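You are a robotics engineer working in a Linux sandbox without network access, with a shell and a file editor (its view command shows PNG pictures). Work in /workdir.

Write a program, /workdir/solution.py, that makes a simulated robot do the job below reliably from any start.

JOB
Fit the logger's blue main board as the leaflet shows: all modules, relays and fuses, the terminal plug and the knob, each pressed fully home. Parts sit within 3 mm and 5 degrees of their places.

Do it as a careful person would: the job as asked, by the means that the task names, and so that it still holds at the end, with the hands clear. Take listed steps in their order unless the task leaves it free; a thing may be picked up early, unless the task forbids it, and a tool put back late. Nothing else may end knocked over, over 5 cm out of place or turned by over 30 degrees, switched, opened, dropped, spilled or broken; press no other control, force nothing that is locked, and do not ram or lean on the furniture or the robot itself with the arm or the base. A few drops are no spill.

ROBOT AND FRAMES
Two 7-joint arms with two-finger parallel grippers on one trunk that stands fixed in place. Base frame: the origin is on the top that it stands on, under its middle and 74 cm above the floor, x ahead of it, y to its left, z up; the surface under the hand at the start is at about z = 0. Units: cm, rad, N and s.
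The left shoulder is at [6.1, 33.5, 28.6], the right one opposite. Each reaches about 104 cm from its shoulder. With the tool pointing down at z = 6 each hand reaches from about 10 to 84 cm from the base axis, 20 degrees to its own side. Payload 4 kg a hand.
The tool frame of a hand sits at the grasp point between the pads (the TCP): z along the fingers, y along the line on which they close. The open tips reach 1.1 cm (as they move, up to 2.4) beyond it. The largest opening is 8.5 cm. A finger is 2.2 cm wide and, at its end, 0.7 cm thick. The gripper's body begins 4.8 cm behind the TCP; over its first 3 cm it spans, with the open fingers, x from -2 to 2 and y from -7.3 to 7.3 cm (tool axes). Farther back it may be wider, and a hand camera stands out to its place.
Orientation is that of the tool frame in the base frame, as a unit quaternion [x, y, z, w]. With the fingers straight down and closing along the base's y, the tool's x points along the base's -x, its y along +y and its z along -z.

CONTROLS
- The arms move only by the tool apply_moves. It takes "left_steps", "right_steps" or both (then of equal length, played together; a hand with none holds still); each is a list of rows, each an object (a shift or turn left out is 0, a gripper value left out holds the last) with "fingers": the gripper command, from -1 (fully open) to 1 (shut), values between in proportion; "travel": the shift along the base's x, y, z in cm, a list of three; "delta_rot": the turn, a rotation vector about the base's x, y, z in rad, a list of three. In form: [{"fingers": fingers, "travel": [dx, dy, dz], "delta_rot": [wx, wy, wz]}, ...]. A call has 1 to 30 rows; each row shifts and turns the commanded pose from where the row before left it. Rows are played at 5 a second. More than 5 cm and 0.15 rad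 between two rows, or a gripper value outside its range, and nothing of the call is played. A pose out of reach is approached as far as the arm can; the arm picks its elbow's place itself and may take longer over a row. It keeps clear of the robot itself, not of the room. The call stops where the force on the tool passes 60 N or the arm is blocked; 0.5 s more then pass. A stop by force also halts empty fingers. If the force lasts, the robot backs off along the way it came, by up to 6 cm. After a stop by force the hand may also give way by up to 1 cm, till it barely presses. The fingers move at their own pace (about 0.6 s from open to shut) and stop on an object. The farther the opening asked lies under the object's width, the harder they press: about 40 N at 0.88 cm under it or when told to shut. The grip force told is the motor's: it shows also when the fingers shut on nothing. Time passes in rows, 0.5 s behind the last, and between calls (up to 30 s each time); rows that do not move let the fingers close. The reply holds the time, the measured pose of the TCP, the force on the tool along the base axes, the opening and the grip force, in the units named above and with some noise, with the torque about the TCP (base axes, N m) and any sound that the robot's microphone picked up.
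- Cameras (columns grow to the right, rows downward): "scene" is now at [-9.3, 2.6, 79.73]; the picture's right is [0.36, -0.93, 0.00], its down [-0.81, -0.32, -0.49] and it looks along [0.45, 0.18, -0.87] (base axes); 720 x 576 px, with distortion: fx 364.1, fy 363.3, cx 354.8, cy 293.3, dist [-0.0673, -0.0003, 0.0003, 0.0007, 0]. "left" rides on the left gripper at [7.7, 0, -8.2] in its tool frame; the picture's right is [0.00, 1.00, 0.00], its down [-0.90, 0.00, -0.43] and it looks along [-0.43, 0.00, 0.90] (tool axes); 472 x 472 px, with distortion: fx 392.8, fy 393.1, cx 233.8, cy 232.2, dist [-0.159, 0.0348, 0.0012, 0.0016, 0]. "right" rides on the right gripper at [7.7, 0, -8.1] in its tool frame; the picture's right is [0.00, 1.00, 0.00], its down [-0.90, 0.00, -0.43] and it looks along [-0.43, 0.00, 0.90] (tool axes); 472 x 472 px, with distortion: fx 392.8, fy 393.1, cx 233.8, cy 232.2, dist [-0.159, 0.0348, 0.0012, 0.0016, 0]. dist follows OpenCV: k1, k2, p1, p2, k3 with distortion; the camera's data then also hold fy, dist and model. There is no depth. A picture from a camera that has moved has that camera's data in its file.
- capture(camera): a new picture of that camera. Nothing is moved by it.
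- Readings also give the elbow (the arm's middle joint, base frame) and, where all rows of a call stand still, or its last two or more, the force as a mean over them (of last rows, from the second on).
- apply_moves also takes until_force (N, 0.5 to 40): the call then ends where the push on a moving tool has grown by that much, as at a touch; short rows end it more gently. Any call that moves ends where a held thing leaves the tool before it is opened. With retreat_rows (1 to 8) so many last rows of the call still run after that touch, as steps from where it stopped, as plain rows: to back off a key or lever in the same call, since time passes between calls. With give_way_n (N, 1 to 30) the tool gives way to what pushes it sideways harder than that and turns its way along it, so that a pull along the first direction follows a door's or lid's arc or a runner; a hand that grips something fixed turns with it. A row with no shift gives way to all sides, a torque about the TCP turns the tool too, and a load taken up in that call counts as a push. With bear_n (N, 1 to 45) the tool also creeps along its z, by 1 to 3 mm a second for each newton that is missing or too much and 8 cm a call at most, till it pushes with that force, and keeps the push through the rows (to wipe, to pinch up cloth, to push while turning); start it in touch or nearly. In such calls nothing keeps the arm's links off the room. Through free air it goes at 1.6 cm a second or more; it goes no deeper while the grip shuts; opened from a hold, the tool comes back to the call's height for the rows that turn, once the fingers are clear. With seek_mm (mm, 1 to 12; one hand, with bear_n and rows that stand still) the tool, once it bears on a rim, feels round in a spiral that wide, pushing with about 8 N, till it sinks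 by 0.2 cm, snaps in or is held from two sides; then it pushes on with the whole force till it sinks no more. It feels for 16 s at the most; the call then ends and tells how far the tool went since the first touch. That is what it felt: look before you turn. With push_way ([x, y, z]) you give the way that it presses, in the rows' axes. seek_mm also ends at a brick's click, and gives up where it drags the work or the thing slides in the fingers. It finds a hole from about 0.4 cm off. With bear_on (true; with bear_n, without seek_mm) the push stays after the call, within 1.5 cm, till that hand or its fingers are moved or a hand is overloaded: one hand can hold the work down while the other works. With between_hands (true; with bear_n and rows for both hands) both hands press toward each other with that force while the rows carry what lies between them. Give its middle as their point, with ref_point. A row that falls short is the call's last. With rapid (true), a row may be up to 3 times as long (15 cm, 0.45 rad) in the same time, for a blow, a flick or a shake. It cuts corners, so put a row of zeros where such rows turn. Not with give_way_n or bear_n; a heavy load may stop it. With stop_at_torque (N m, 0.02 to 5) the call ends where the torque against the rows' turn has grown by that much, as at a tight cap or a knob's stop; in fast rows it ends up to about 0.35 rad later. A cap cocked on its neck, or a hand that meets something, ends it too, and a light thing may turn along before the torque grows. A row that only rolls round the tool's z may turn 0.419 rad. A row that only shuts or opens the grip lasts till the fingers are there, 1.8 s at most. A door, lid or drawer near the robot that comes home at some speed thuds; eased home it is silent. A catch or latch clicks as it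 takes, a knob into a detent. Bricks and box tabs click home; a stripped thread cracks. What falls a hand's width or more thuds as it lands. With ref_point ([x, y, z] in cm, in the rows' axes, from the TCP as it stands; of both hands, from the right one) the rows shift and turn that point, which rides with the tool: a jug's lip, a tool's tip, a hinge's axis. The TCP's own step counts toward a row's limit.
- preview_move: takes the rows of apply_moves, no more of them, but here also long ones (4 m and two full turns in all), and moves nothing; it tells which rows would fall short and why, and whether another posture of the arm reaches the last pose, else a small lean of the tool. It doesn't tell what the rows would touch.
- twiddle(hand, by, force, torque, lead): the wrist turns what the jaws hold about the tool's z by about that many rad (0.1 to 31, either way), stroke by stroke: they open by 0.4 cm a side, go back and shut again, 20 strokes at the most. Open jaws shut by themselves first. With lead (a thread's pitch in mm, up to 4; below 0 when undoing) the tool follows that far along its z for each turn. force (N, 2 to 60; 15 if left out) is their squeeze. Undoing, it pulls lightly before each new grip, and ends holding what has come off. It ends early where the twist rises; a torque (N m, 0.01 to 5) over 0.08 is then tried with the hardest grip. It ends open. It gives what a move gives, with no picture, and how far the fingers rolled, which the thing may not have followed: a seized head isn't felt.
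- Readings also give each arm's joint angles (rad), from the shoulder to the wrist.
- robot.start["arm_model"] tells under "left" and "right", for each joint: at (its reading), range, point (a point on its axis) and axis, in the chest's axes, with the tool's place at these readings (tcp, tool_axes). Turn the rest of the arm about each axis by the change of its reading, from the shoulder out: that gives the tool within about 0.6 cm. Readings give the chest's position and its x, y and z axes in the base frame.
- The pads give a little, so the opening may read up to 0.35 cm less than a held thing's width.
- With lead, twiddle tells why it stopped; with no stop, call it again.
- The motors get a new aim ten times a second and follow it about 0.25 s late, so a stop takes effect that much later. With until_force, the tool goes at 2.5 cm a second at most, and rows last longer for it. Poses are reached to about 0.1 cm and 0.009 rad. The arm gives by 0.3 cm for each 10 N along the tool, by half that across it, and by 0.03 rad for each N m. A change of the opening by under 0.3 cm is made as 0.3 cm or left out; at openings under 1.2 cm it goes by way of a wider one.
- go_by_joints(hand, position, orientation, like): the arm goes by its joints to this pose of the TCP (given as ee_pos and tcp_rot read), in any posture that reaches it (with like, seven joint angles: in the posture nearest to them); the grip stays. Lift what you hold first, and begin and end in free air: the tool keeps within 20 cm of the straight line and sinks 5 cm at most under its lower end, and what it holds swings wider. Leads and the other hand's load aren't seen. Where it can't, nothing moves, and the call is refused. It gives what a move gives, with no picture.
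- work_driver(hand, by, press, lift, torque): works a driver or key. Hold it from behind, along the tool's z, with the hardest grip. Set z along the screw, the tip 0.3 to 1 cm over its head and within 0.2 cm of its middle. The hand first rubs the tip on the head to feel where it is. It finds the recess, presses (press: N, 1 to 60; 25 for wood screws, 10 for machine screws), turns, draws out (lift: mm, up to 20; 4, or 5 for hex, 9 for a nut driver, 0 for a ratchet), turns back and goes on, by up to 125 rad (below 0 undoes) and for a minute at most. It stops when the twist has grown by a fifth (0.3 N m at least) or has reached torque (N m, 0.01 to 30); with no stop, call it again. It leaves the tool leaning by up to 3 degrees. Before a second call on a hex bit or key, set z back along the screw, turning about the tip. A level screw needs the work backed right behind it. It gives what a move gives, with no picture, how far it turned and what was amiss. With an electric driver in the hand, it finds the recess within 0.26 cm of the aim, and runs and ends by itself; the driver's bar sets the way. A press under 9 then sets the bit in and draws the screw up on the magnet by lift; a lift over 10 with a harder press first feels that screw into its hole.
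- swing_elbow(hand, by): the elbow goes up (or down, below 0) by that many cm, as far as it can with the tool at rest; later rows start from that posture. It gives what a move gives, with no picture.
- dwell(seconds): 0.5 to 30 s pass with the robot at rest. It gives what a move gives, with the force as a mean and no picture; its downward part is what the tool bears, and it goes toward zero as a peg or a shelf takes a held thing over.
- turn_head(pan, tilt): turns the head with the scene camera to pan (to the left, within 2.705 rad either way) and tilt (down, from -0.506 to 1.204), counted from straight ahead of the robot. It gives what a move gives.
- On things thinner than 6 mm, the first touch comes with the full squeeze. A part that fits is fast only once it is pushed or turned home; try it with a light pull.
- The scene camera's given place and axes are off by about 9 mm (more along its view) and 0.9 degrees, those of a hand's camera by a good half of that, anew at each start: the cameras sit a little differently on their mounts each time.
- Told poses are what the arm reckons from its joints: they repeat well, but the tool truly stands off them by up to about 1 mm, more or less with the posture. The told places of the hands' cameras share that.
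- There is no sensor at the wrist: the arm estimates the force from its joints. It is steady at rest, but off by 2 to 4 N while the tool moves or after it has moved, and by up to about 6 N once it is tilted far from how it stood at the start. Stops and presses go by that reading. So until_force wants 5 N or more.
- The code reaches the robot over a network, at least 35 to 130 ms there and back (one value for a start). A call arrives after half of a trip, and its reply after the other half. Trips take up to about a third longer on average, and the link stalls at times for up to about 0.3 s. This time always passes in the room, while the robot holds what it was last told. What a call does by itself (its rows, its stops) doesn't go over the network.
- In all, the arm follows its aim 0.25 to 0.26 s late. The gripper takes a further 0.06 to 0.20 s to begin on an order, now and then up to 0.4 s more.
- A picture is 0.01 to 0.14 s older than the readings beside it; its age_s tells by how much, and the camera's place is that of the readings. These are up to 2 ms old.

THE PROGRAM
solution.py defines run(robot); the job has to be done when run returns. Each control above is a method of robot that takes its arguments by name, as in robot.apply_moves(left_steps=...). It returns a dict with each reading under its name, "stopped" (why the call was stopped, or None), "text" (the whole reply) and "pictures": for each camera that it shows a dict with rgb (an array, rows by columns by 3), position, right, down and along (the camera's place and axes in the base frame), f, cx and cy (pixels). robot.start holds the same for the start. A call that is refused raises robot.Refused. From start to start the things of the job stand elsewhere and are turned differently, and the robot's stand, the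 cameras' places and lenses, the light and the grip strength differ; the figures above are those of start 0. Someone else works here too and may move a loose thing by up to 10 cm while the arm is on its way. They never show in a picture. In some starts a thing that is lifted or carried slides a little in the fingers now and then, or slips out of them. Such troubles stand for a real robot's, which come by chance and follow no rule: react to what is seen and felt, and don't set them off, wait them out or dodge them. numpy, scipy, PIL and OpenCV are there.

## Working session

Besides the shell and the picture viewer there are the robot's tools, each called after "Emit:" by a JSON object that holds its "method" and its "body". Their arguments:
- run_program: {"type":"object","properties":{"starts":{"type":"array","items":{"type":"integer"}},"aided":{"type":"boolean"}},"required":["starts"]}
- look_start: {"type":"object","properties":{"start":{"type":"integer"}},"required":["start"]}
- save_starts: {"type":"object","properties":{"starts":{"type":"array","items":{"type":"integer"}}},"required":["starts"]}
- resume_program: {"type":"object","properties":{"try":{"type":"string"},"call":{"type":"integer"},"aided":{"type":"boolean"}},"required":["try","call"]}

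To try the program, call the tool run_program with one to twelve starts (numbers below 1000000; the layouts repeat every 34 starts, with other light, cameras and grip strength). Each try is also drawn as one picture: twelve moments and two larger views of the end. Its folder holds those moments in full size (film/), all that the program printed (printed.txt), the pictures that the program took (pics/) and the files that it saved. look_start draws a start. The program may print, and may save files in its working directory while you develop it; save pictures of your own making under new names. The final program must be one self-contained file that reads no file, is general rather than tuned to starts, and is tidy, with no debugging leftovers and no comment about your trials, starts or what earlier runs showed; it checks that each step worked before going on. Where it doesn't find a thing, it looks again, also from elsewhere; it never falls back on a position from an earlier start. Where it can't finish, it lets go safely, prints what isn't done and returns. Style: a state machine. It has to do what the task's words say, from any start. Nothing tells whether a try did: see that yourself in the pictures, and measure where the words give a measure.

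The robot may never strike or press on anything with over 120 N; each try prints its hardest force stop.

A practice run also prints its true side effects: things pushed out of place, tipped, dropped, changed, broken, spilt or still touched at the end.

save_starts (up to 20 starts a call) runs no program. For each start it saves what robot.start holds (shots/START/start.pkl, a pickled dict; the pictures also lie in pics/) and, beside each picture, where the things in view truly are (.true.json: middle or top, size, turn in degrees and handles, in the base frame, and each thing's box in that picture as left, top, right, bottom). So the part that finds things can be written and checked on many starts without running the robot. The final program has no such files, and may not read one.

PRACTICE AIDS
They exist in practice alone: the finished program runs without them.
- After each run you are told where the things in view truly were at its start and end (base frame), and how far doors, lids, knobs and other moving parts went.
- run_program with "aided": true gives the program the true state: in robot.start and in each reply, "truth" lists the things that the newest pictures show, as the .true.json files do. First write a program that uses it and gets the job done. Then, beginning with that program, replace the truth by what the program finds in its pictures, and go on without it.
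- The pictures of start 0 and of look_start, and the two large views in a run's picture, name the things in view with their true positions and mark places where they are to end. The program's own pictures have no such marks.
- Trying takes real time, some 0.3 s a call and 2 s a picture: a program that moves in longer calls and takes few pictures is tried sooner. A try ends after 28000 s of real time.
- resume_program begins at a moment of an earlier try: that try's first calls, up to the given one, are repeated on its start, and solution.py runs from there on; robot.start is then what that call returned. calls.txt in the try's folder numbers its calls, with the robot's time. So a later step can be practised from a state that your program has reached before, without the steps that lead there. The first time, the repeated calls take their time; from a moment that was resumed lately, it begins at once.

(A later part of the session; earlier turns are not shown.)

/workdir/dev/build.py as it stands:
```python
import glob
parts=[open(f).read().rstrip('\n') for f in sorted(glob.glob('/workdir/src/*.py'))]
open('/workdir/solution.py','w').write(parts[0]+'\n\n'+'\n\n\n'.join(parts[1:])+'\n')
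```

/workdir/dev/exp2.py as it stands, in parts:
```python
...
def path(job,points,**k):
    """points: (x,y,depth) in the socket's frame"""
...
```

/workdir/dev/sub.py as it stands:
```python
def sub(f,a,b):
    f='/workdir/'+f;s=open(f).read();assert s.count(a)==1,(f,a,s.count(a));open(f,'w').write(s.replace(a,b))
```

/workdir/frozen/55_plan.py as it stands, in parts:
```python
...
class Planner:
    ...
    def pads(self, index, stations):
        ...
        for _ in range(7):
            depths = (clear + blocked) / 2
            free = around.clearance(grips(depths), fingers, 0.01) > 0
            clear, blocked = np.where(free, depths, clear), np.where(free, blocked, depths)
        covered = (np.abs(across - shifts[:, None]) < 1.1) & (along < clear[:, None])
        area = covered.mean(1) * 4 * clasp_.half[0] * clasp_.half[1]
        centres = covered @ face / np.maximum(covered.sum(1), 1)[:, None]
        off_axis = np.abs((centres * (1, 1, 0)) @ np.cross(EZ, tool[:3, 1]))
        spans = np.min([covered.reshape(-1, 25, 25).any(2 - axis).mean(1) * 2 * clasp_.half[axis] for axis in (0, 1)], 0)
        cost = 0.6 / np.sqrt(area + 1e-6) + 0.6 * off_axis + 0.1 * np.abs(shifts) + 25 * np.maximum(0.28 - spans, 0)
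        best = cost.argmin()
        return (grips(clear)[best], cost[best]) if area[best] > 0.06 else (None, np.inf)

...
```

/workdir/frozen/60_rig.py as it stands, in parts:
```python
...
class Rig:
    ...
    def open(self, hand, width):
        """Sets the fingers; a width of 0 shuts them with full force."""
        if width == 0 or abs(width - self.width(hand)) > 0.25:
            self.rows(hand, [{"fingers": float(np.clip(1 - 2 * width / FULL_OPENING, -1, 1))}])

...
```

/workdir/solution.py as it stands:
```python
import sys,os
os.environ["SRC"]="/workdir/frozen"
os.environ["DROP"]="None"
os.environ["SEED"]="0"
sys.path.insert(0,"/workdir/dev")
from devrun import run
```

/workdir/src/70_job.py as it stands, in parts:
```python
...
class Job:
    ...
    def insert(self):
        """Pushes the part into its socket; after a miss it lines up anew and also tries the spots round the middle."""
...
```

```bash
cd /workdir && cat dev/sub.py && python3 - <<'E'
import sys
sys.path.insert(0,'dev')
from sub import sub
sub('src/55_plan.py',"""        spans = np.min([covered.reshape(-1, 25, 25).any(2 - axis).mean(1) * 2 * clasp_.half[axis] for axis in (0, 1)], 0)
        cost = 0.6 / np.sqrt(area + 1e-6) + 0.6 * off_axis + 0.1 * np.abs(shifts) + 25 * np.maximum(0.28 - spans, 0)
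""","""        patches = covered.reshape(-1, len(steps), len(steps))
        overlap = np.min([patches.any(2 - axis).mean(1) * 2 * clasp_.half[axis] for axis in (0, 1)], 0)
        cost = 0.6 / np.sqrt(area + 1e-6) + 0.6 * off_axis + 0.1 * np.abs(shifts) + 25 * np.maximum(0.28 - overlap, 0)
""")
E
python3 dev/build.py; awk 'length>120 {print FILENAME": "FNR": "length}' solution.py; python3 -m pyflakes solution.py 2>&1 | head; python3 - <<'E'
import ast,re,collections
s=open('/workdir/solution.py').read()
t=ast.parse(s)
names=set()
for n in ast.walk(t):
    if isinstance(n,(ast.FunctionDef,ast.ClassDef)): names.add(n.name)
for n in t.body:
    if isinstance(n,ast.Assign):
        for x in n.targets:
            for y in ast.walk(x):
                if isinstance(y,ast.Name): names.add(y.id)
    if isinstance(n,(ast.Import,ast.ImportFrom)):
        for a in n.names: names.add(a.asname or a.name)
for n in sorted(names):
    if len(re.findall(r'\b'+re.escape(n)+r'\b',s))<2: print('unused',n)
# attributes set but never read
sets=collections.Counter();reads=collections.Counter()
for n in ast.walk(t):
    if isinstance(n,ast.Attribute):
        (sets if isinstance(n.ctx,ast.Store) else reads)[n.attr]+=1
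print([a for a in sets if a not in reads])
# unused locals
for f in ast.walk(t):
    if isinstance(f,ast.FunctionDef):
        st=set();ld=set()
        for n in ast.walk(f):
            if isinstance(n,ast.Name): (st if isinstance(n.ctx,ast.Store) else ld).add(n.id)
        args={a.arg for a in f.args.args}-{'self'}
        u=(st|args)-ld-{'_'}
        if u: print(f.name,u)
E
```

```text
def sub(f,a,b):
    f='/workdir/'+f;s=open(f).read();assert s.count(a)==1,(f,a,s.count(a));open(f,'w').write(s.replace(a,b))
python3.13: No module named pyflakes
unused __getitem__
unused __len__
[]
```

```bash
cd /workdir && cat src/60_rig.py src/65_moves.py
```

```text
# ---------------------------------------------------------------------------- the robot

GIVE = 0.05         # how far the arm gives for each newton


class Setback(Exception):
    """A move or a check did not come out as it should."""


class Dropped(Setback):
    """The part has left the fingers."""


class Unreachable(Setback):
    """No arm can get there."""


class Rig:
    """The robot's controls, with its latest readings, the commanded tool poses (aims) and the cameras' mounts."""

    def __init__(self, robot):
        self.robot, self.reply, self.snapped = robot, robot.start, False
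        chest = np.array(robot.start["chest position"])
        self.chains = {hand: Chain(robot.start["arm_model"][hand], chest) for hand in HANDS}
        self.mounts = {camera: np.eye(4) for camera in (*HANDS, "scene")}
        self.gains = dict.fromkeys(self.mounts)
        self.aims = {hand: self.tool(hand) for hand in HANDS}
        self.cameras = {hand: inverse(self.tool(hand)) @ Picture(robot.start["pictures"][hand]).told for hand in HANDS}

    def call(self, control, **arguments):
        try:
            self.reply = getattr(self.robot, control)(**arguments)
        except self.robot.Refused as refusal:
            raise Unreachable(f"{control} was refused: {refusal}") from None
        self.snapped |= "snap" in str(self.reply.get("heard"))
        stopped = self.reply["stopped"]
        if stopped:
            self.aims = {hand: self.tool(hand) for hand in HANDS}
            if "left the tool" in stopped:
                raise Dropped("it has slipped out of the fingers")
        return stopped

    def posture(self, hand):
        return np.array(self.reply[hand + "_joint angles"])

    def tool(self, hand):
        return pose(Rotation.from_quat(self.reply[hand + "_tcp_rot"]).as_matrix(), self.reply[hand + "_ee_pos"])

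    def width(self, hand):
        return float(np.clip(self.reply[hand + "_width"], 0, FULL_OPENING))

    def stands_as(self, hand, q):
        """Whether the joints of an arm are where a posture puts them."""
        actual, planned = self.chains[hand].forward([self.posture(hand), q])[0]
        return np.linalg.norm(actual - planned, axis=1).max() < 4 and np.abs(self.posture(hand) - q)[3:].max() < 0.3

    def picture(self, camera):
        hands = [hand_boxes(self.width(hand), 0.15)[:8] if hand == camera else hand_boxes(self.width(hand), 1.0, 0.2)
                 for hand in HANDS]
        blind = Boxes.join([MAST.grown(0.3), *(boxes.moved(self.tool(hand)) for hand, boxes in zip(HANDS, hands))])
        limbs = np.vstack([arm_balls(self.chains[hand], self.posture(hand))[:-2] for hand in HANDS]) + (0, 0, 0, 0.4)
        data = self.robot.capture(camera=camera)["pictures"][camera]
        picture = Picture(data, self.mounts[camera], self.gains[camera], blind, limbs)
        self.gains[camera] = picture.gain
        return picture

    def turn_head(self, pan):
        self.call("turn_head", pan=float(pan), tilt=1.1)

    def rows(self, hand, rows, **options):
        return self.call("apply_moves", **{hand + "_steps": rows}, **options)

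    def open(self, hand, width):
        """Sets the fingers; a width of 0 shuts them with full force."""
        if width == 0 or abs(width - self.width(hand)) > 0.25:
            self.rows(hand, [{"fingers": float(np.clip(1 - 2 * width / FULL_OPENING, -1, 1))}])

    def glide(self, hand, target, step=1.5, **options):
        """Moves the tool straight to a pose; tells why it stopped, if it did."""
        start = self.aims[hand]
        way = difference(target, start, start[:3, 3])
        shift, swing = way[:3], way[3:]
        count = int(np.clip(np.ceil(max(np.linalg.norm(shift) / step, np.linalg.norm(swing) / 0.08)), 1, 30))
        legs = np.diff(np.linspace(0, shift, count + 1).round(2), axis=0)
        stopped = self.rows(hand, [{"travel": leg.tolist(), "delta_rot": (swing / count).tolist()} for leg in legs],
                            **options)
        if not stopped:
            self.aims[hand] = target
        elif "row's line" in stopped:
            done = (self.tool(hand) - start)[:3, 3] @ shift / max(shift @ shift, 1e-6)
            self.aims[hand] = nudge(np.r_[shift * done, swing * np.clip(done, 0, 1)], start[:3, 3]) @ start
        return stopped

    def rise(self, hand, height, step=1.5, **options):
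        return self.glide(hand, raised(self.aims[hand], height), step, **options)

    def sink(self, hand, target, force):
        """Glides down to a pose in two legs, the last one slow, unless it meets something; tells how far it is off."""
        way = self.aims[hand][:3, 3] - target[:3, 3]
        near = pose(place=way * min(1, 1.5 / np.linalg.norm(way))) @ target
        if not self.glide(hand, near, 0.5, until_force=force):
            self.glide(hand, target, 0.3, until_force=force)
        return np.linalg.norm((self.tool(hand) - target)[:3, 3])

    def seek(self, hand, force):
        """Lets a tool that is in touch feel round for a hole while it presses down."""
        self.rows(hand, [{"travel": [0, 0, 0]}] * 2, bear_n=force, seek_mm=2, push_way=[0, 0, -1])
        self.aims[hand] = self.tool(hand)

    def ease_off(self, hand):
        """Takes the load off a tool that presses down."""
        lag = (self.tool(hand) - self.aims[hand])[2, 3]
        if lag > 0.08:
            self.rise(hand, lag)

    def take_posture(self, hand, q, splits=2):
        """Goes to a posture by the joints; a leg that is refused is split, and its pieces at last are made by rows."""
        tool, stopped = self.chains[hand].tool_pose(q), None
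        try:
            stopped = self.call("go_by_joints", hand=hand, position=tool[:3, 3].tolist(), like=q.tolist(),
                                orientation=Rotation.from_matrix(tool[:3, :3]).as_quat().tolist())
        except Unreachable:
            if splits:
                for goal in ((self.posture(hand) + q) / 2, q):
                    self.take_posture(hand, goal, splits - 1)
            else:
                stopped = self.glide(hand, tool)
        if stopped:
            raise Setback(stopped)
        self.aims[hand] = tool
        if not self.stands_as(hand, q):
            raise Unreachable("the arm took another posture than planned")
# ---------------------------------------------------------------------------- moving and looking

CARRYING_FLOOR, EMPTY_FLOOR, UNSEEN_FLOOR = 5.0, 9.0, 30.0


@dataclass
class Hold:
    """A part in a hand: its pose in the tool frame, and its model as the hand's camera saw it when it was gripped."""
    hand: str
    part: Thing
    width: float
    offset: np.ndarray
    model: Model


def pinched(offset, grip):
    """A part's pose in the tool frame once the pads have centred it and turned it flat between them."""
    planned = inverse(grip)
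    step = difference(offset, planned, planned[:3, 3])
    return nudge(step * (1, 0, 1, 0, 1, 0), planned[:3, 3]) @ planned


def view_poses(point, distance, slants):
    """Camera poses that look at a point from these angles off the vertical, from all sides and with all rolls."""
    ways = [level(side) * np.sin(slant) + EZ * np.cos(slant) for slant in slants
            for side in (np.arange(12) * np.pi / 6 if slant else [0])]
    return np.array([pose(lifting(way).T @ turn(EZ * roll) @ turn(EX * np.pi), point + distance * way)
                     for way in ways for roll in EIGHTHS])


def sameness(pictures, point):
    """The cost of camera poses that would show a point from the same side as earlier pictures do."""
    sides = np.reshape([unit(picture.eye - point) for picture in pictures], (-1, 3))
    return lambda cameras: 8 * np.maximum(unit(cameras[:, :3, 3] - point) @ sides.T - 0.6, 0).sum(1)


class Mover:
    """Moves the arms through what is known of the world; one works while the other is parked."""

    def __init__(self, rig, world):
        self.rig, self.world, self.rests, self.hold = rig, world, {}, None

    def choose_rests(self):
        for hand in HANDS:
            rest = parked(Space(self.rig.chains[hand], self.world.obstacles(), np.empty((0, 4))))
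            self.rests[hand] = self.rig.posture(hand) if rest is None else rest

    def space(self, hand, without=None, as_is=False):
        """The room for an arm, with the other one as it is, or else parked or on its way down with a part."""
        other, chains = OTHER[hand], self.rig.chains
        balls = arm_balls(chains[other], self.rig.posture(other) if as_is or self.holds(other) else self.rests[other])
        if self.holds(other) and not as_is:
            balls = np.vstack([balls + (0, 0, -depth, 0.5) for depth in np.linspace(0, STANDOFF, 3)])
        return Space(chains[hand], self.world.obstacles(without), balls)

    def planner(self, kind, without=None, **options):
        return Planner(kind, {hand: self.space(hand, without) for hand in HANDS},
                       {hand: self.rig.posture(hand) for hand in HANDS}, self.world.table, **options)

    def holds(self, hand):
        return self.hold is not None and self.hold.hand == hand

    def held_place(self):
        return self.rig.tool(self.hold.hand) @ self.hold.offset

    def check_hold(self):
        if self.rig.width(self.hold.hand) < 0.4 * self.hold.width:
            raise Dropped("the fingers are empty")

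    def shape(self, hand, margin, width=None):
        load = [self.hold.part.kind.model.solid.moved(self.hold.offset)] if self.holds(hand) else []
        return Boxes.join([hand_boxes(width or self.rig.width(hand), margin), *load])

    def is_parked(self, hand):
        return self.rig.stands_as(hand, self.rests[hand])

    def route(self, hand, goal, floor=EMPTY_FLOOR):
        """Waypoints to a posture, kept low if the hand holds a part; or None."""
        space = self.space(hand, as_is=True)
        ceilings = (13, 20, np.inf, np.inf, np.inf) if self.holds(hand) else (np.inf, np.inf)
        for band in [(CARRYING_FLOOR if self.holds(hand) else floor, ceiling) for ceiling in ceilings]:
            waypoints = Router(space, self.shape(hand, 0.2), self.rig.posture(hand), goal, *band).route()
            if waypoints:
                return waypoints
        return None

    def follow(self, hand, waypoints):
        for waypoint in waypoints:
            for q in between(self.rig.posture(hand), waypoint, 1.0)[1:]:
                self.rig.take_posture(hand, q)
                if self.holds(hand):
                    self.check_hold()

    def park(self, *hands, floor=EMPTY_FLOOR):
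        hands = [hand for hand in hands if not self.holds(hand)]
        for hand in 2 * hands:
            if not self.is_parked(hand):
                self.follow(hand, self.route(hand, self.rests[hand], floor) or [])
        if not all(self.is_parked(hand) for hand in hands):
            raise Unreachable("no route to park an arm")

    def travel(self, hand, goal):
        self.park(OTHER[hand])
        waypoints = self.route(hand, goal)
        if waypoints is None:
            raise Unreachable("no route for the arm")
        self.follow(hand, waypoints)

    def reach(self, options, width, without=None, margin=1.5, onward=0.0):
        """Goes to the cheapest of several (cost, hand, tool pose) with room for an opening and to sink onward."""
        spaces, found = {hand: self.space(hand, without) for hand in HANDS}, []
        for cost, hand, tool in sorted(options, key=lambda option: option[0]):
            if len(found) >= 40 or (len(found) >= 4 and cost > min(found)[0] - 0.5):
                break
            tools = [tool, raised(tool, -onward)] if onward else [tool]
            shape = self.shape(hand, margin, max(width, self.rig.width(hand)))
            if spaces[hand].hand_gap(tools, shape).min() > 0:
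                q, strain = spaces[hand].postures(tools, shape)
                strain += effort(q, self.rig.posture(hand)) + 0.6 * (not self.is_parked(OTHER[hand]))
                found += [(cost + strain.min(), hand, q[strain.argmin()].tolist())] if len(q) else []
        for _, hand, q in sorted(found)[:3]:
            with suppress(Unreachable):
                self.travel(hand, np.array(q))
                self.rig.open(hand, width)
                return hand
        raise Unreachable("no posture for the hand")

    def face(self, point, distance, slants, rate=None, hands=HANDS, without=None):
        """Gives a hand's camera a free line of sight to a point; rate gives the cost of each camera pose.

        The side that is liked best changes with the time, so that a second look is not spoilt by the same glare.
        """
        cameras = np.vstack([view_poses(point, distance * farther, slants) for farther in (1.0, 1.17, 1.4)])
        costs = np.repeat((0.0, 0.8, 1.8), len(cameras) // 3) + (rate(cameras) if rate else 0)
        costs += 0.8 * cameras[:, :3, 2] @ level(self.rig.reply["time"])
        around = self.world.obstacles(without)
        around = around[around.distance(point)[0] > 0.3]
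        costs += 6 * (around.entry(point, cameras[:, :3, 3] - point).min(1) < 1)
        options = []
        for hand in hands:
            tools = cameras @ inverse(self.rig.cameras[hand] @ self.rig.mounts[hand])
            high = hand_boxes(FULL_OPENING, 0).bottoms(tools) > 4.3
            options += [(cost + 1 + tool[2, 2], hand, tool) for cost, tool in zip(costs[high], tools[high])]
        return self.reach(options, FULL_OPENING)

    def look(self, *view, **options):
        return self.rig.picture(self.face(*view, **options))

    def watch(self, place):
        """Lets the free hand face the held part's way to a place, across the line of sight of the other hand."""
        hand, model, rig = self.hold.hand, self.hold.part.kind.model, self.rig
        place = raised(place, self.hold.part.kind.lead + 0.8)
        tool, middle, points = place @ inverse(self.hold.offset), carry(place, model.middle), carry(place, model.points)
        screen = Boxes.join([self.world.obstacles(), model.boxes.grown(-0.003).moved(place),
                             hand_boxes(rig.width(hand), 1.0, 0.2).moved(tool)]).near(middle, 20)
        own_line = unit((tool @ rig.cameras[hand])[:3, 3] - middle)

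        def rate(cameras):
            eyes = cameras[::8, :3, 3]
            worth = np.array([(screen.entry(eye, points - eye).min(1) > 1).sum() for eye in eyes])
            worth = worth * (1 - (unit(eyes - middle) @ own_line) ** 2)
            return np.repeat(6 * (1 - worth / worth.max()), 8)

        self.face(middle, 24, (0.85, 1.05, 1.25), rate, (OTHER[hand],))
```

```bash
cd /workdir && cp solution.py bak/sol_035.py && head -c 300 solution.py && wc solution.py
```

```text
"""Fits the logger's main board in the order of its leaflet.

The head camera finds the table, the leaflet, the board and the loose parts. The hand
cameras are calibrated on the board and then measure each part on the table, in the
fingers and in its socket, by fitting box models to the edges in the  2763  16588 141724 solution.py
```

Emit:
{"method": "run_program", "body": {"starts": [30,32,33]}}

```text
start 30: the program ran to its end; ended at 1520 s after 694 calls; force stops 0; side effects: none; picture: runs/035_start30/film.png
truly, at the start (base frame, cm): blue main board middle [29.1, -15.5, 2.1], turned -90.0 degrees; display module middle [30.9, 15.4, 0.9], turned -22.0 degrees; controller module middle [15.3, 26.7, 0.9], turned 7.0 degrees; purple shunt module middle [15.7, -2.3, 1.0], turned -65.0 degrees; orange relay middle [6.6, -21.2, 1.1], turned 163.0 degrees; orange relay middle [18.5, -32.5, 1.1], turned -71.0 degrees; red blade fuse middle [18.8, 8.6, 0.2], turned -133.0 degrees; blue blade fuse middle [22.8, 11.0, 0.2], turned -96.0 degrees; green terminal plug middle [25.1, -36.9, 0.8], turned 86.0 degrees; silver knob middle [34.9, -32.0, 0.9], turned -5.0 degrees; logger leaflet middle [54.9, -5.5, 13.3], turned -82.0 degrees
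truly, at the end (base frame, cm): blue main board middle [29.1, -15.5, 2.1], turned -90.0 degrees; display module middle [32.9, -9.3, 3.0], turned -90.0 degrees; controller module middle [27.8, -8.9, 3.0], turned -90.0 degrees; red driver module middle [32.9, -16.9, 3.4], turned -90.0 degrees; purple shunt module middle [27.7, -16.3, 3.1], turned -90.0 degrees; orange relay middle [28.9, -22.7, 4.0], turned -90.0 degrees; orange relay middle [33.3, -22.7, 4.0], turned -90.0 degrees; red blade fuse middle [23.8, -6.9, 3.2], turned 89.0 degrees; blue blade fuse middle [23.7, -10.8, 3.1], turned -89.0 degrees; green terminal plug middle [23.8, -16.2, 3.2], turned -90.0 degrees; silver knob middle [24.7, -23.1, 3.9], turned 122.0 degrees
All parts are fitted.

start 32: the program ran to its end; ended at 1418 s after 657 calls; force stops 0; side effects: none; picture: runs/035_start32/film.png
truly, at the start (base frame, cm): blue main board middle [30.6, 4.6, 2.1], turned -91.0 degrees; display module middle [10.3, 13.5, 0.9], turned 180.0 degrees; controller module middle [42.6, 31.2, 0.9], turned -159.0 degrees; red driver module middle [17.2, -1.5, 1.4], turned 77.0 degrees; purple shunt module middle [25.7, -14.4, 1.0], turned 38.0 degrees; orange relay middle [45.6, -32.8, 1.1], turned -96.0 degrees; orange relay middle [15.9, -24.8, 1.1], turned 159.0 degrees; red blade fuse middle [30.2, 23.5, 0.2], turned 135.0 degrees; blue blade fuse middle [14.4, 26.8, 0.2], turned -108.0 degrees; green terminal plug middle [22.0, -24.7, 0.8], turned -156.0 degrees; silver knob middle [35.3, -12.9, 0.9], turned 158.0 degrees; logger leaflet middle [55.5, -0.2, 13.3], turned -89.0 degrees; fuse stand middle [27.5, 36.5, 0.6], turned -90.0 degrees
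truly, at the end (base frame, cm): blue main board middle [30.6, 4.6, 2.1], turned -91.0 degrees; display module middle [34.5, 10.7, 3.0], turned -91.0 degrees; controller module middle [29.3, 11.2, 2.9], turned -91.0 degrees; red driver module middle [34.3, 3.1, 3.4], turned -91.0 degrees; purple shunt module middle [29.1, 3.8, 3.0], turned -91.0 degrees; orange relay middle [30.3, -2.6, 4.0], turned -92.0 degrees; orange relay middle [34.6, -2.7, 4.0], turned -91.0 degrees; red blade fuse middle [25.3, 13.2, 3.2], turned -89.0 degrees; blue blade fuse middle [25.2, 9.3, 3.3], turned -93.0 degrees; green terminal plug middle [25.3, 3.9, 3.2], turned -91.0 degrees; silver knob middle [26.0, -2.9, 3.9], turned -49.0 degrees
All parts are fitted.

start 33: the program ran to its end; ended at 1703 s after 787 calls; force stops 0; side effects: none; picture: runs/035_start33/film.png
truly, at the start (base frame, cm): blue main board middle [21.7, -15.2, 2.1], turned -7.0 degrees; display module middle [31.7, 6.1, 0.9], turned -112.0 degrees; controller module middle [7.2, 7.0, 0.9], turned -81.0 degrees; red driver module middle [2.8, -24.1, 1.4], turned 113.0 degrees; purple shunt module middle [16.1, -60.6, 1.0], turned -126.0 degrees; orange relay middle [19.5, -42.9, 1.1], turned -68.0 degrees; orange relay middle [28.3, -36.3, 1.1], turned -97.0 degrees; red blade fuse middle [17.4, 4.7, 0.2], turned 130.0 degrees; blue blade fuse middle [24.9, -0.2, 0.2], turned -33.0 degrees; green terminal plug middle [28.9, -52.9, 0.8], turned 65.0 degrees; silver knob middle [33.6, -29.9, 0.9], turned -8.0 degrees; logger leaflet middle [51.8, -19.3, 13.3], turned -104.0 degrees
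truly, at the end (base frame, cm): blue main board middle [21.7, -15.2, 2.1], turned -7.0 degrees; display module middle [16.0, -10.7, 3.0], turned -7.0 degrees; controller module middle [15.0, -15.8, 2.9], turned -7.0 degrees; red driver module middle [23.5, -11.6, 3.4], turned -7.0 degrees; purple shunt module middle [22.3, -16.7, 3.0], turned -7.0 degrees; orange relay middle [28.8, -16.3, 4.0], turned -7.0 degrees; orange relay middle [29.4, -11.9, 4.0], turned -7.0 degrees; red blade fuse middle [12.5, -19.6, 3.2], turned -7.0 degrees; blue blade fuse middle [16.4, -20.0, 3.1], turned -7.0 degrees; green terminal plug middle [21.8, -20.6, 3.2], turned -7.0 degrees; silver knob middle [28.7, -20.5, 3.9], turned -109.0 degrees
All parts are fitted.
```

```bash
cd /workdir && cmp solution.py bak/sol_035.py && ls runs | tail -5 && ls runs/035_start32 && cat runs/035_start3*/printed.txt
```

```text
034_start28
034_start29
035_start30
035_start32
035_start33
calls.txt
film
film.png
pics
printed.txt
solution.py
All parts are fitted.
All parts are fitted.
All parts are fitted.
```

View /workdir/runs/035_start32/film.png

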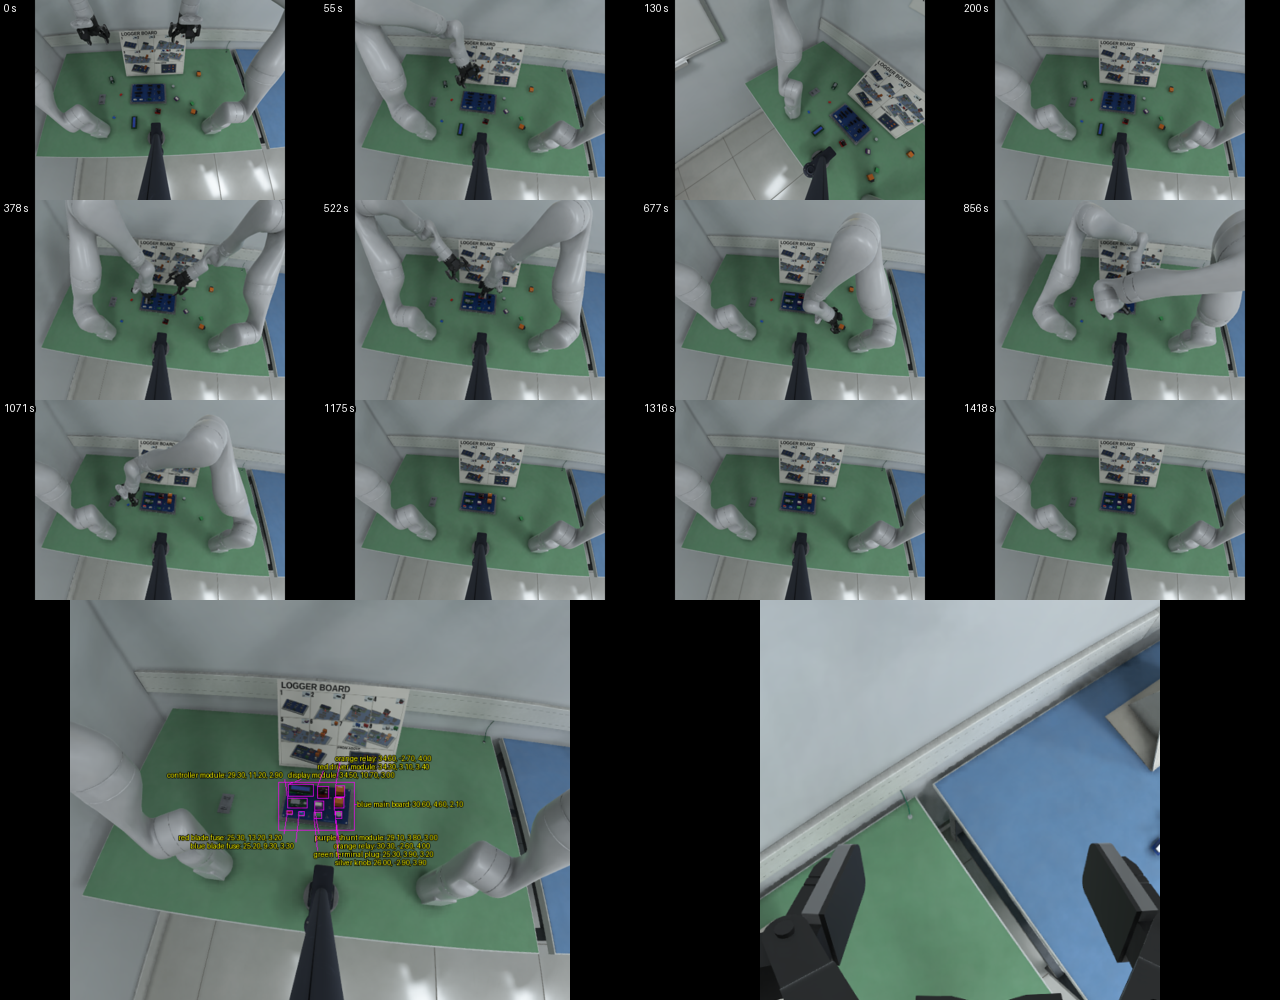

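Emit:
{"method": "run_program", "body": {"starts": [45,48,46,42]}}

```text
start 45: the program ran to its end; ended at 1813 s after 823 calls; force stops 0; side effects: none; picture: runs/036_start45/film.png
truly, at the start (base frame, cm): blue main board middle [31.0, -1.5, 2.1], turned -91.0 degrees; display module middle [8.7, 13.4, 0.9], turned 138.0 degrees; controller module middle [44.1, 17.3, 0.9], turned -32.0 degrees; red driver module middle [12.3, 4.6, 1.4], turned -43.0 degrees; purple shunt module middle [12.6, -18.8, 1.0], turned -52.0 degrees; orange relay middle [35.3, -27.4, 1.1], turned 15.0 degrees; red blade fuse middle [19.0, 13.7, 0.2], turned -78.0 degrees; blue blade fuse middle [40.5, 31.9, 0.2], turned 35.0 degrees; green terminal plug middle [42.7, -34.0, 0.8], turned -179.0 degrees; silver knob middle [28.3, -26.3, 0.9], turned -172.0 degrees; logger leaflet middle [53.2, -9.4, 13.3], turned -84.0 degrees; fuse stand middle [27.5, 26.5, 0.6], turned -90.0 degrees
truly, at the end (base frame, cm): blue main board middle [31.0, -1.5, 2.1], turned -91.0 degrees; display module middle [34.9, 4.6, 3.0], turned -91.0 degrees; controller module middle [29.7, 5.1, 3.0], turned -91.0 degrees; red driver module middle [34.7, -3.0, 3.4], turned -91.0 degrees; purple shunt module middle [29.6, -2.3, 3.0], turned -92.0 degrees; orange relay middle [35.0, -8.8, 4.0], turned -91.0 degrees; orange relay middle [30.6, -8.7, 4.0], turned -91.0 degrees; red blade fuse middle [25.8, 7.3, 3.1], turned 89.0 degrees; blue blade fuse middle [25.7, 3.2, 3.2], turned -92.0 degrees; green terminal plug middle [25.7, -2.2, 3.2], turned -91.0 degrees; silver knob middle [26.4, -9.0, 3.9], turned 2.0 degrees
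All parts are fitted.

start 48: the program ran to its end; ended at 1590 s after 761 calls; force stops 0; side effects: none; picture: runs/036_start48/film.png
truly, at the start (base frame, cm): blue main board middle [27.5, -15.0, 2.1], turned -90.0 degrees; display module middle [32.0, 7.5, 0.9], turned -85.0 degrees; controller module middle [11.0, 3.3, 0.9], turned -142.0 degrees; red driver module middle [18.7, -33.0, 1.4], turned -23.0 degrees; purple shunt module middle [29.4, -35.7, 1.0], turned -72.0 degrees; orange relay middle [43.6, -52.4, 1.1], turned -155.0 degrees; red blade fuse middle [49.8, 18.7, 0.2], turned -130.0 degrees; blue blade fuse middle [24.2, 25.9, 0.2], turned 18.0 degrees; green terminal plug middle [33.2, -30.7, 0.8], turned -118.0 degrees; silver knob middle [28.1, -42.4, 0.9], turned -157.0 degrees; logger leaflet middle [50.0, -14.9, 13.3], turned -91.0 degrees
truly, at the end (base frame, cm): blue main board middle [27.5, -15.0, 2.1], turned -90.0 degrees; display module middle [31.3, -8.8, 3.0], turned -90.0 degrees; controller module middle [26.1, -8.4, 2.9], turned -90.0 degrees; red driver module middle [31.3, -16.4, 3.4], turned -91.0 degrees; purple shunt module middle [26.1, -15.8, 3.0], turned -90.0 degrees; orange relay middle [31.7, -22.2, 4.0], turned -90.0 degrees; orange relay middle [27.3, -22.2, 4.0], turned -90.0 degrees; red blade fuse middle [22.1, -6.4, 3.3], turned 92.0 degrees; blue blade fuse middle [22.1, -10.4, 3.2], turned 90.0 degrees; green terminal plug middle [22.2, -15.8, 3.2], turned -90.0 degrees; silver knob middle [23.1, -22.6, 3.9], turned -165.0 degrees
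All parts are fitted.

start 46: the program ran to its end; ended at 1720 s after 792 calls; force stops 0; side effects: none; picture: runs/036_start46/film.png
truly, at the start (base frame, cm): blue main board middle [25.2, 5.7, 2.1], turned 59.0 degrees; display module middle [39.8, 32.1, 0.9], turned 174.0 degrees; controller module middle [24.6, 29.5, 0.9], turned 119.0 degrees; red driver module middle [26.4, -14.5, 1.4], turned 109.0 degrees; purple shunt module middle [34.3, -21.0, 1.0], turned 125.0 degrees; orange relay middle [33.7, -12.6, 1.1], turned 141.0 degrees; orange relay middle [26.0, -24.9, 1.1], turned -57.0 degrees; red blade fuse middle [20.2, 38.4, 0.4], turned -126.0 degrees; blue blade fuse middle [34.6, 25.8, 0.2], turned -49.0 degrees; green terminal plug middle [18.3, -18.9, 0.8], turned -6.0 degrees; silver knob middle [12.8, -14.8, 0.9], turned -168.0 degrees; logger leaflet middle [54.9, 1.7, 13.3], turned -84.0 degrees
truly, at the end (base frame, cm): blue main board middle [25.2, 5.7, 2.1], turned 59.0 degrees; display module middle [18.8, 2.3, 3.0], turned 59.0 degrees; controller module middle [23.1, -0.7, 2.9], turned 60.0 degrees; red driver module middle [22.6, 8.8, 3.4], turned 59.0 degrees; purple shunt module middle [26.8, 5.7, 3.0], turned 60.0 degrees; orange relay middle [25.3, 14.0, 4.0], turned 59.0 degrees; orange relay middle [29.0, 11.8, 4.0], turned 61.0 degrees; red blade fuse middle [25.5, -4.4, 3.2], turned -121.0 degrees; blue blade fuse middle [27.5, -1.0, 3.3], turned -123.0 degrees; green terminal plug middle [30.2, 3.7, 3.2], turned 59.0 degrees; silver knob middle [32.9, 10.0, 3.9], turned 167.0 degrees
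All parts are fitted.

start 42: the program ran to its end; ended at 1727 s after 833 calls; force stops 0; side effects: none; picture: runs/036_start42/film.png
truly, at the start (base frame, cm): blue main board middle [25.7, -14.1, 2.1], turned -171.0 degrees; display module middle [27.3, 12.6, 0.9], turned 55.0 degrees; controller module middle [15.2, 15.5, 0.9], turned -74.0 degrees; purple shunt module middle [8.4, -3.4, 1.0], turned -55.0 degrees; orange relay middle [35.4, -30.4, 1.1], turned -14.0 degrees; orange relay middle [33.8, -37.4, 1.1], turned 88.0 degrees; red blade fuse middle [24.1, 36.8, 0.2], turned 94.0 degrees; blue blade fuse middle [35.4, 32.3, 0.2], turned -85.0 degrees; green terminal plug middle [36.3, -46.1, 0.8], turned 29.0 degrees; silver knob middle [27.0, -35.0, 0.9], turned -44.0 degrees; logger leaflet middle [56.3, -0.1, 13.3], turned -83.0 degrees
truly, at the end (base frame, cm): blue main board middle [25.7, -14.1, 2.1], turned -171.0 degrees; display module middle [32.5, -16.8, 3.0], turned -171.0 degrees; controller module middle [32.0, -11.6, 2.9], turned -170.0 degrees; red driver module middle [25.0, -18.0, 3.4], turned -171.0 degrees; purple shunt module middle [24.7, -12.8, 3.1], turned -171.0 degrees; orange relay middle [18.6, -15.0, 4.0], turned -171.0 degrees; orange relay middle [19.3, -19.4, 4.0], turned -172.0 degrees; red blade fuse middle [33.4, -7.3, 3.1], turned 9.0 degrees; blue blade fuse middle [29.4, -8.0, 3.1], turned 9.0 degrees; green terminal plug middle [24.1, -9.0, 3.2], turned -171.0 degrees; silver knob middle [17.5, -10.9, 3.9], turned -122.0 degrees
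All parts are fitted.
```

```bash
cd /workdir && cmp solution.py bak/sol_035.py && head -30 runs/036_start45/calls.txt | cut -c1-220 && for r in runs/035_* runs/036_*; do echo $r $(grep -c -i "left the tool" $r/calls.txt) $(grep -c -i "thud" $r/calls.txt) $(grep -c -i snap $r/calls.txt); done
```

```text
1 1.7 s turn_head
2 1.8 s capture
3 4.0 s turn_head
4 4.1 s capture
5 5.8 s turn_head
6 6.0 s capture
7 12.6 s go_by_joints
8 15.8 s go_by_joints
9 18.9 s go_by_joints
10 22.1 s go_by_joints
11 25.2 s go_by_joints
12 28.4 s go_by_joints
13 29.9 s turn_head
14 30.1 s capture
15 32.3 s turn_head
16 32.4 s capture
17 34.1 s turn_head
18 34.2 s capture
19 41.4 s go_by_joints
20 45.1 s go_by_joints
21 45.2 s capture
22 49.3 s go_by_joints
23 52.7 s go_by_joints
24 56.0 s go_by_joints
25 59.2 s go_by_joints
26 59.3 s capture
27 62.5 s go_by_joints
28 64.9 s go_by_joints
29 65.0 s capture
30 69.2 s go_by_joints
runs/035_start30 0 0 0
runs/035_start32 0 0 0
runs/035_start33 0 0 0
runs/036_start42 0 0 0
runs/036_start45 0 0 0
runs/036_start46 0 0 0
runs/036_start48 0 0 0
```

View /workdir/runs/036_start46/film.png

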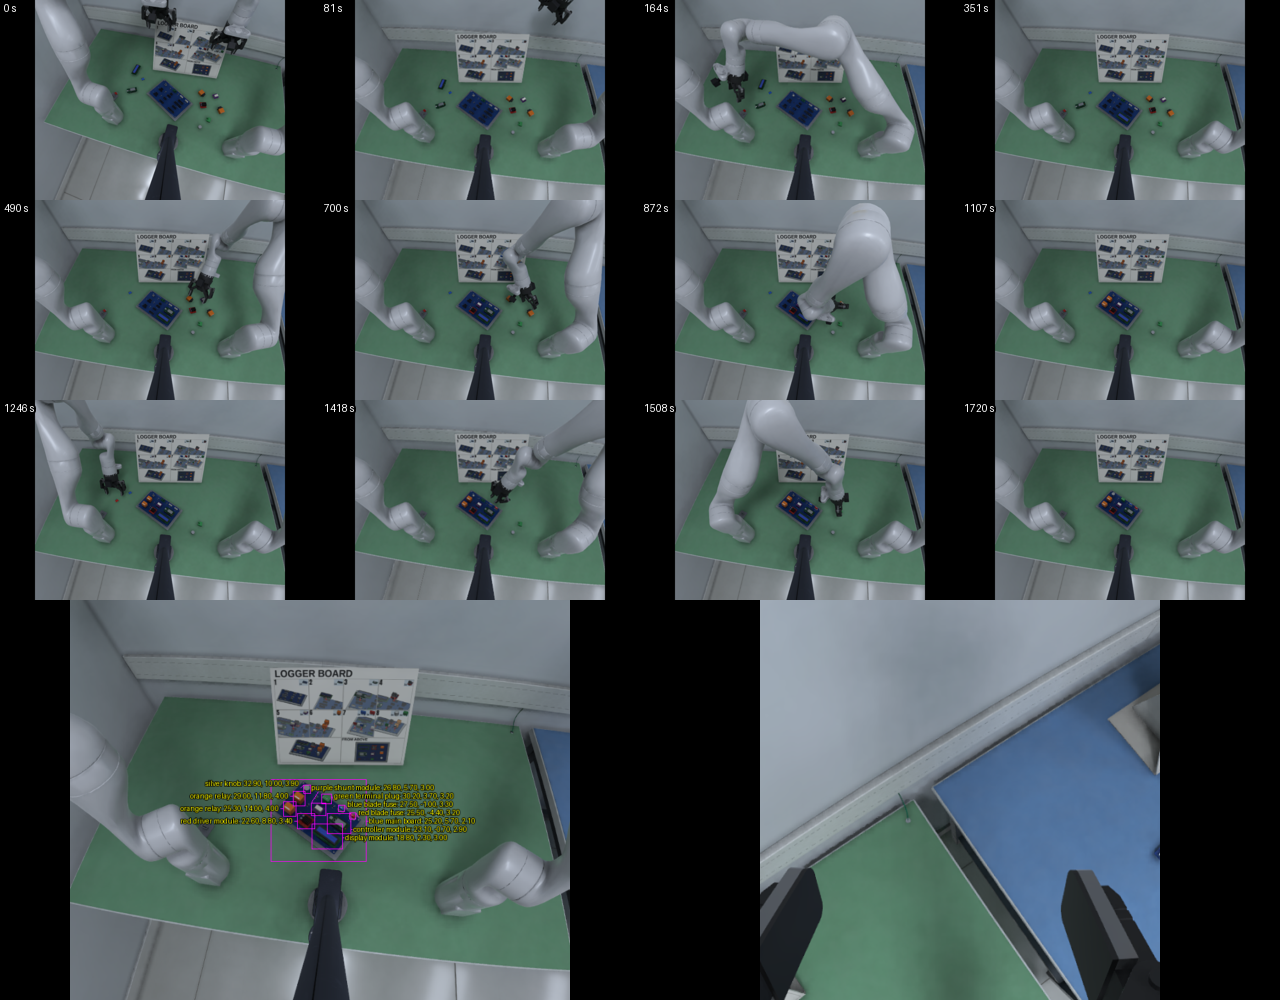

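```bash
cd /workdir && cat dev/seated.py && OMP_NUM_THREADS=1 python3 dev/seated.py 30 31 32 34 2>&1 | tail -60
```

```text
"""seated.py RUNS...: true poses of the parts in the board's frame at the end of aided runs"""
import sys,glob,pickle,numpy as np,collections
np.set_printoptions(precision=2,suppress=True,linewidth=200)
S=collections.defaultdict(list)
for n in sys.argv[1:]:
  for d in sorted(glob.glob('/workdir/runs/%03d_*'%int(n))):
    f=open(d+'/log.pkl','rb');last={}
    while True:
        try: name,kw,o=pickle.load(f)
        except EOFError: break
        if name=='capture' and isinstance(o,dict) and o.get('truth'):
            b=[t for t in o['truth'] if 'main board' in t['name']]
            if not b: continue
            b=b[0];a=np.radians(b['yaw']);R=np.array([[np.cos(a),-np.sin(a),0],[np.sin(a),np.cos(a),0],[0,0,1]])
            for t in o['truth']:
                p=(np.array(t['centre'])-b['centre'])@R
                if t is not b and abs(p[0])<11 and abs(p[1])<7 and p[2]<2.4: last[t['name']+('+' if 'relay' in t['name'] and p[1]>2 else '')]=[p[0],p[1],t['centre'][2],(t['yaw']-b['yaw']+90)%180-90,t['tilt']]
    for k,v in last.items(): S[k].append(v)
for k,v in S.items():
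    v=np.array(v);print(k,len(v),'\n  z',v[:,2],'\n  min',v.min(0),'max',v.max(0))
display module 15 
  z [3. 3. 3. 3. 3. 3. 3. 3. 3. 3. 3. 3. 3. 3. 3.] 
  min [-6.29  3.77  3.    0.    0.  ] max [-6.16  3.89  3.    1.    1.  ]
controller module 15 
  z [3.  2.9 2.9 2.9 3.  2.9 3.  3.  3.  2.9 3.  2.9 3.  2.9 3. ] 
  min [-6.68 -1.46  2.9   0.    0.  ] max [-6.51 -1.3   3.    1.    2.  ]
red driver module 15 
  z [3.4 3.4 3.4 3.4 3.4 3.4 3.4 3.4 3.4 3.4 3.4 3.4 3.4 3.4 3.4] 
  min [ 1.31  3.73  3.4  -1.    0.  ] max [1.5  3.85 3.4  1.   1.  ]
purple shunt module 15 
  z [3.  3.  3.1 3.1 3.1 3.  3.  3.1 3.1 3.1 3.  3.  3.1 3.  3.1] 
  min [ 0.73 -1.45  3.    0.    0.  ] max [ 0.85 -1.29  3.1   0.    3.  ]
orange relay+ 15 
  z [4.  4.  4.  4.  4.  4.  4.  4.  4.  4.  4.  4.  4.1 4.  4. ] 
  min [ 7.12  4.13  4.   -1.    0.  ] max [7.28 4.3  4.1  1.   3.  ]
orange relay 15 
  z [4.  4.  4.  4.  4.  4.1 4.1 4.  4.1 4.1 4.1 4.  4.  4.  4. ] 
  min [ 7.1  -0.28  4.   -1.    0.  ] max [ 7.24 -0.07  4.1   1.    4.  ]
red blade fuse 15 
  z [3.2 3.2 3.2 3.3 3.2 3.2 3.2 3.1 3.2 3.1 3.2 3.1 3.2 3.2 3.1] 
  min [-8.74 -5.5   3.1  -2.    0.  ] max [-8.5  -5.25  3.3   2.    1.  ]
blue blade fuse 15 
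  z [3.2 3.1 3.3 3.2 3.2 3.3 3.2 3.2 3.2 3.2 3.2 3.1 3.3 3.1 3.1] 
  min [-4.69 -5.47  3.1  -2.    0.  ] max [-4.49 -5.28  3.3   2.    1.  ]
green terminal plug 15 
  z [3.2 3.2 3.2 3.2 3.2 3.2 3.2 3.2 3.2 3.2 3.2 3.2 3.2 3.2 3.2] 
  min [ 0.67 -5.36  3.2   0.    0.  ] max [ 0.91 -5.23  3.2   0.    2.  ]
silver knob 15 
  z [3.9 3.9 3.9 3.9 3.9 3.9 3.9 3.9 3.9 3.9 3.9 3.9 3.9 3.9 3.9] 
  min [  7.52  -4.5    3.9  -85.     0.  ] max [ 7.66 -4.25  3.9  79.    0.  ]
```

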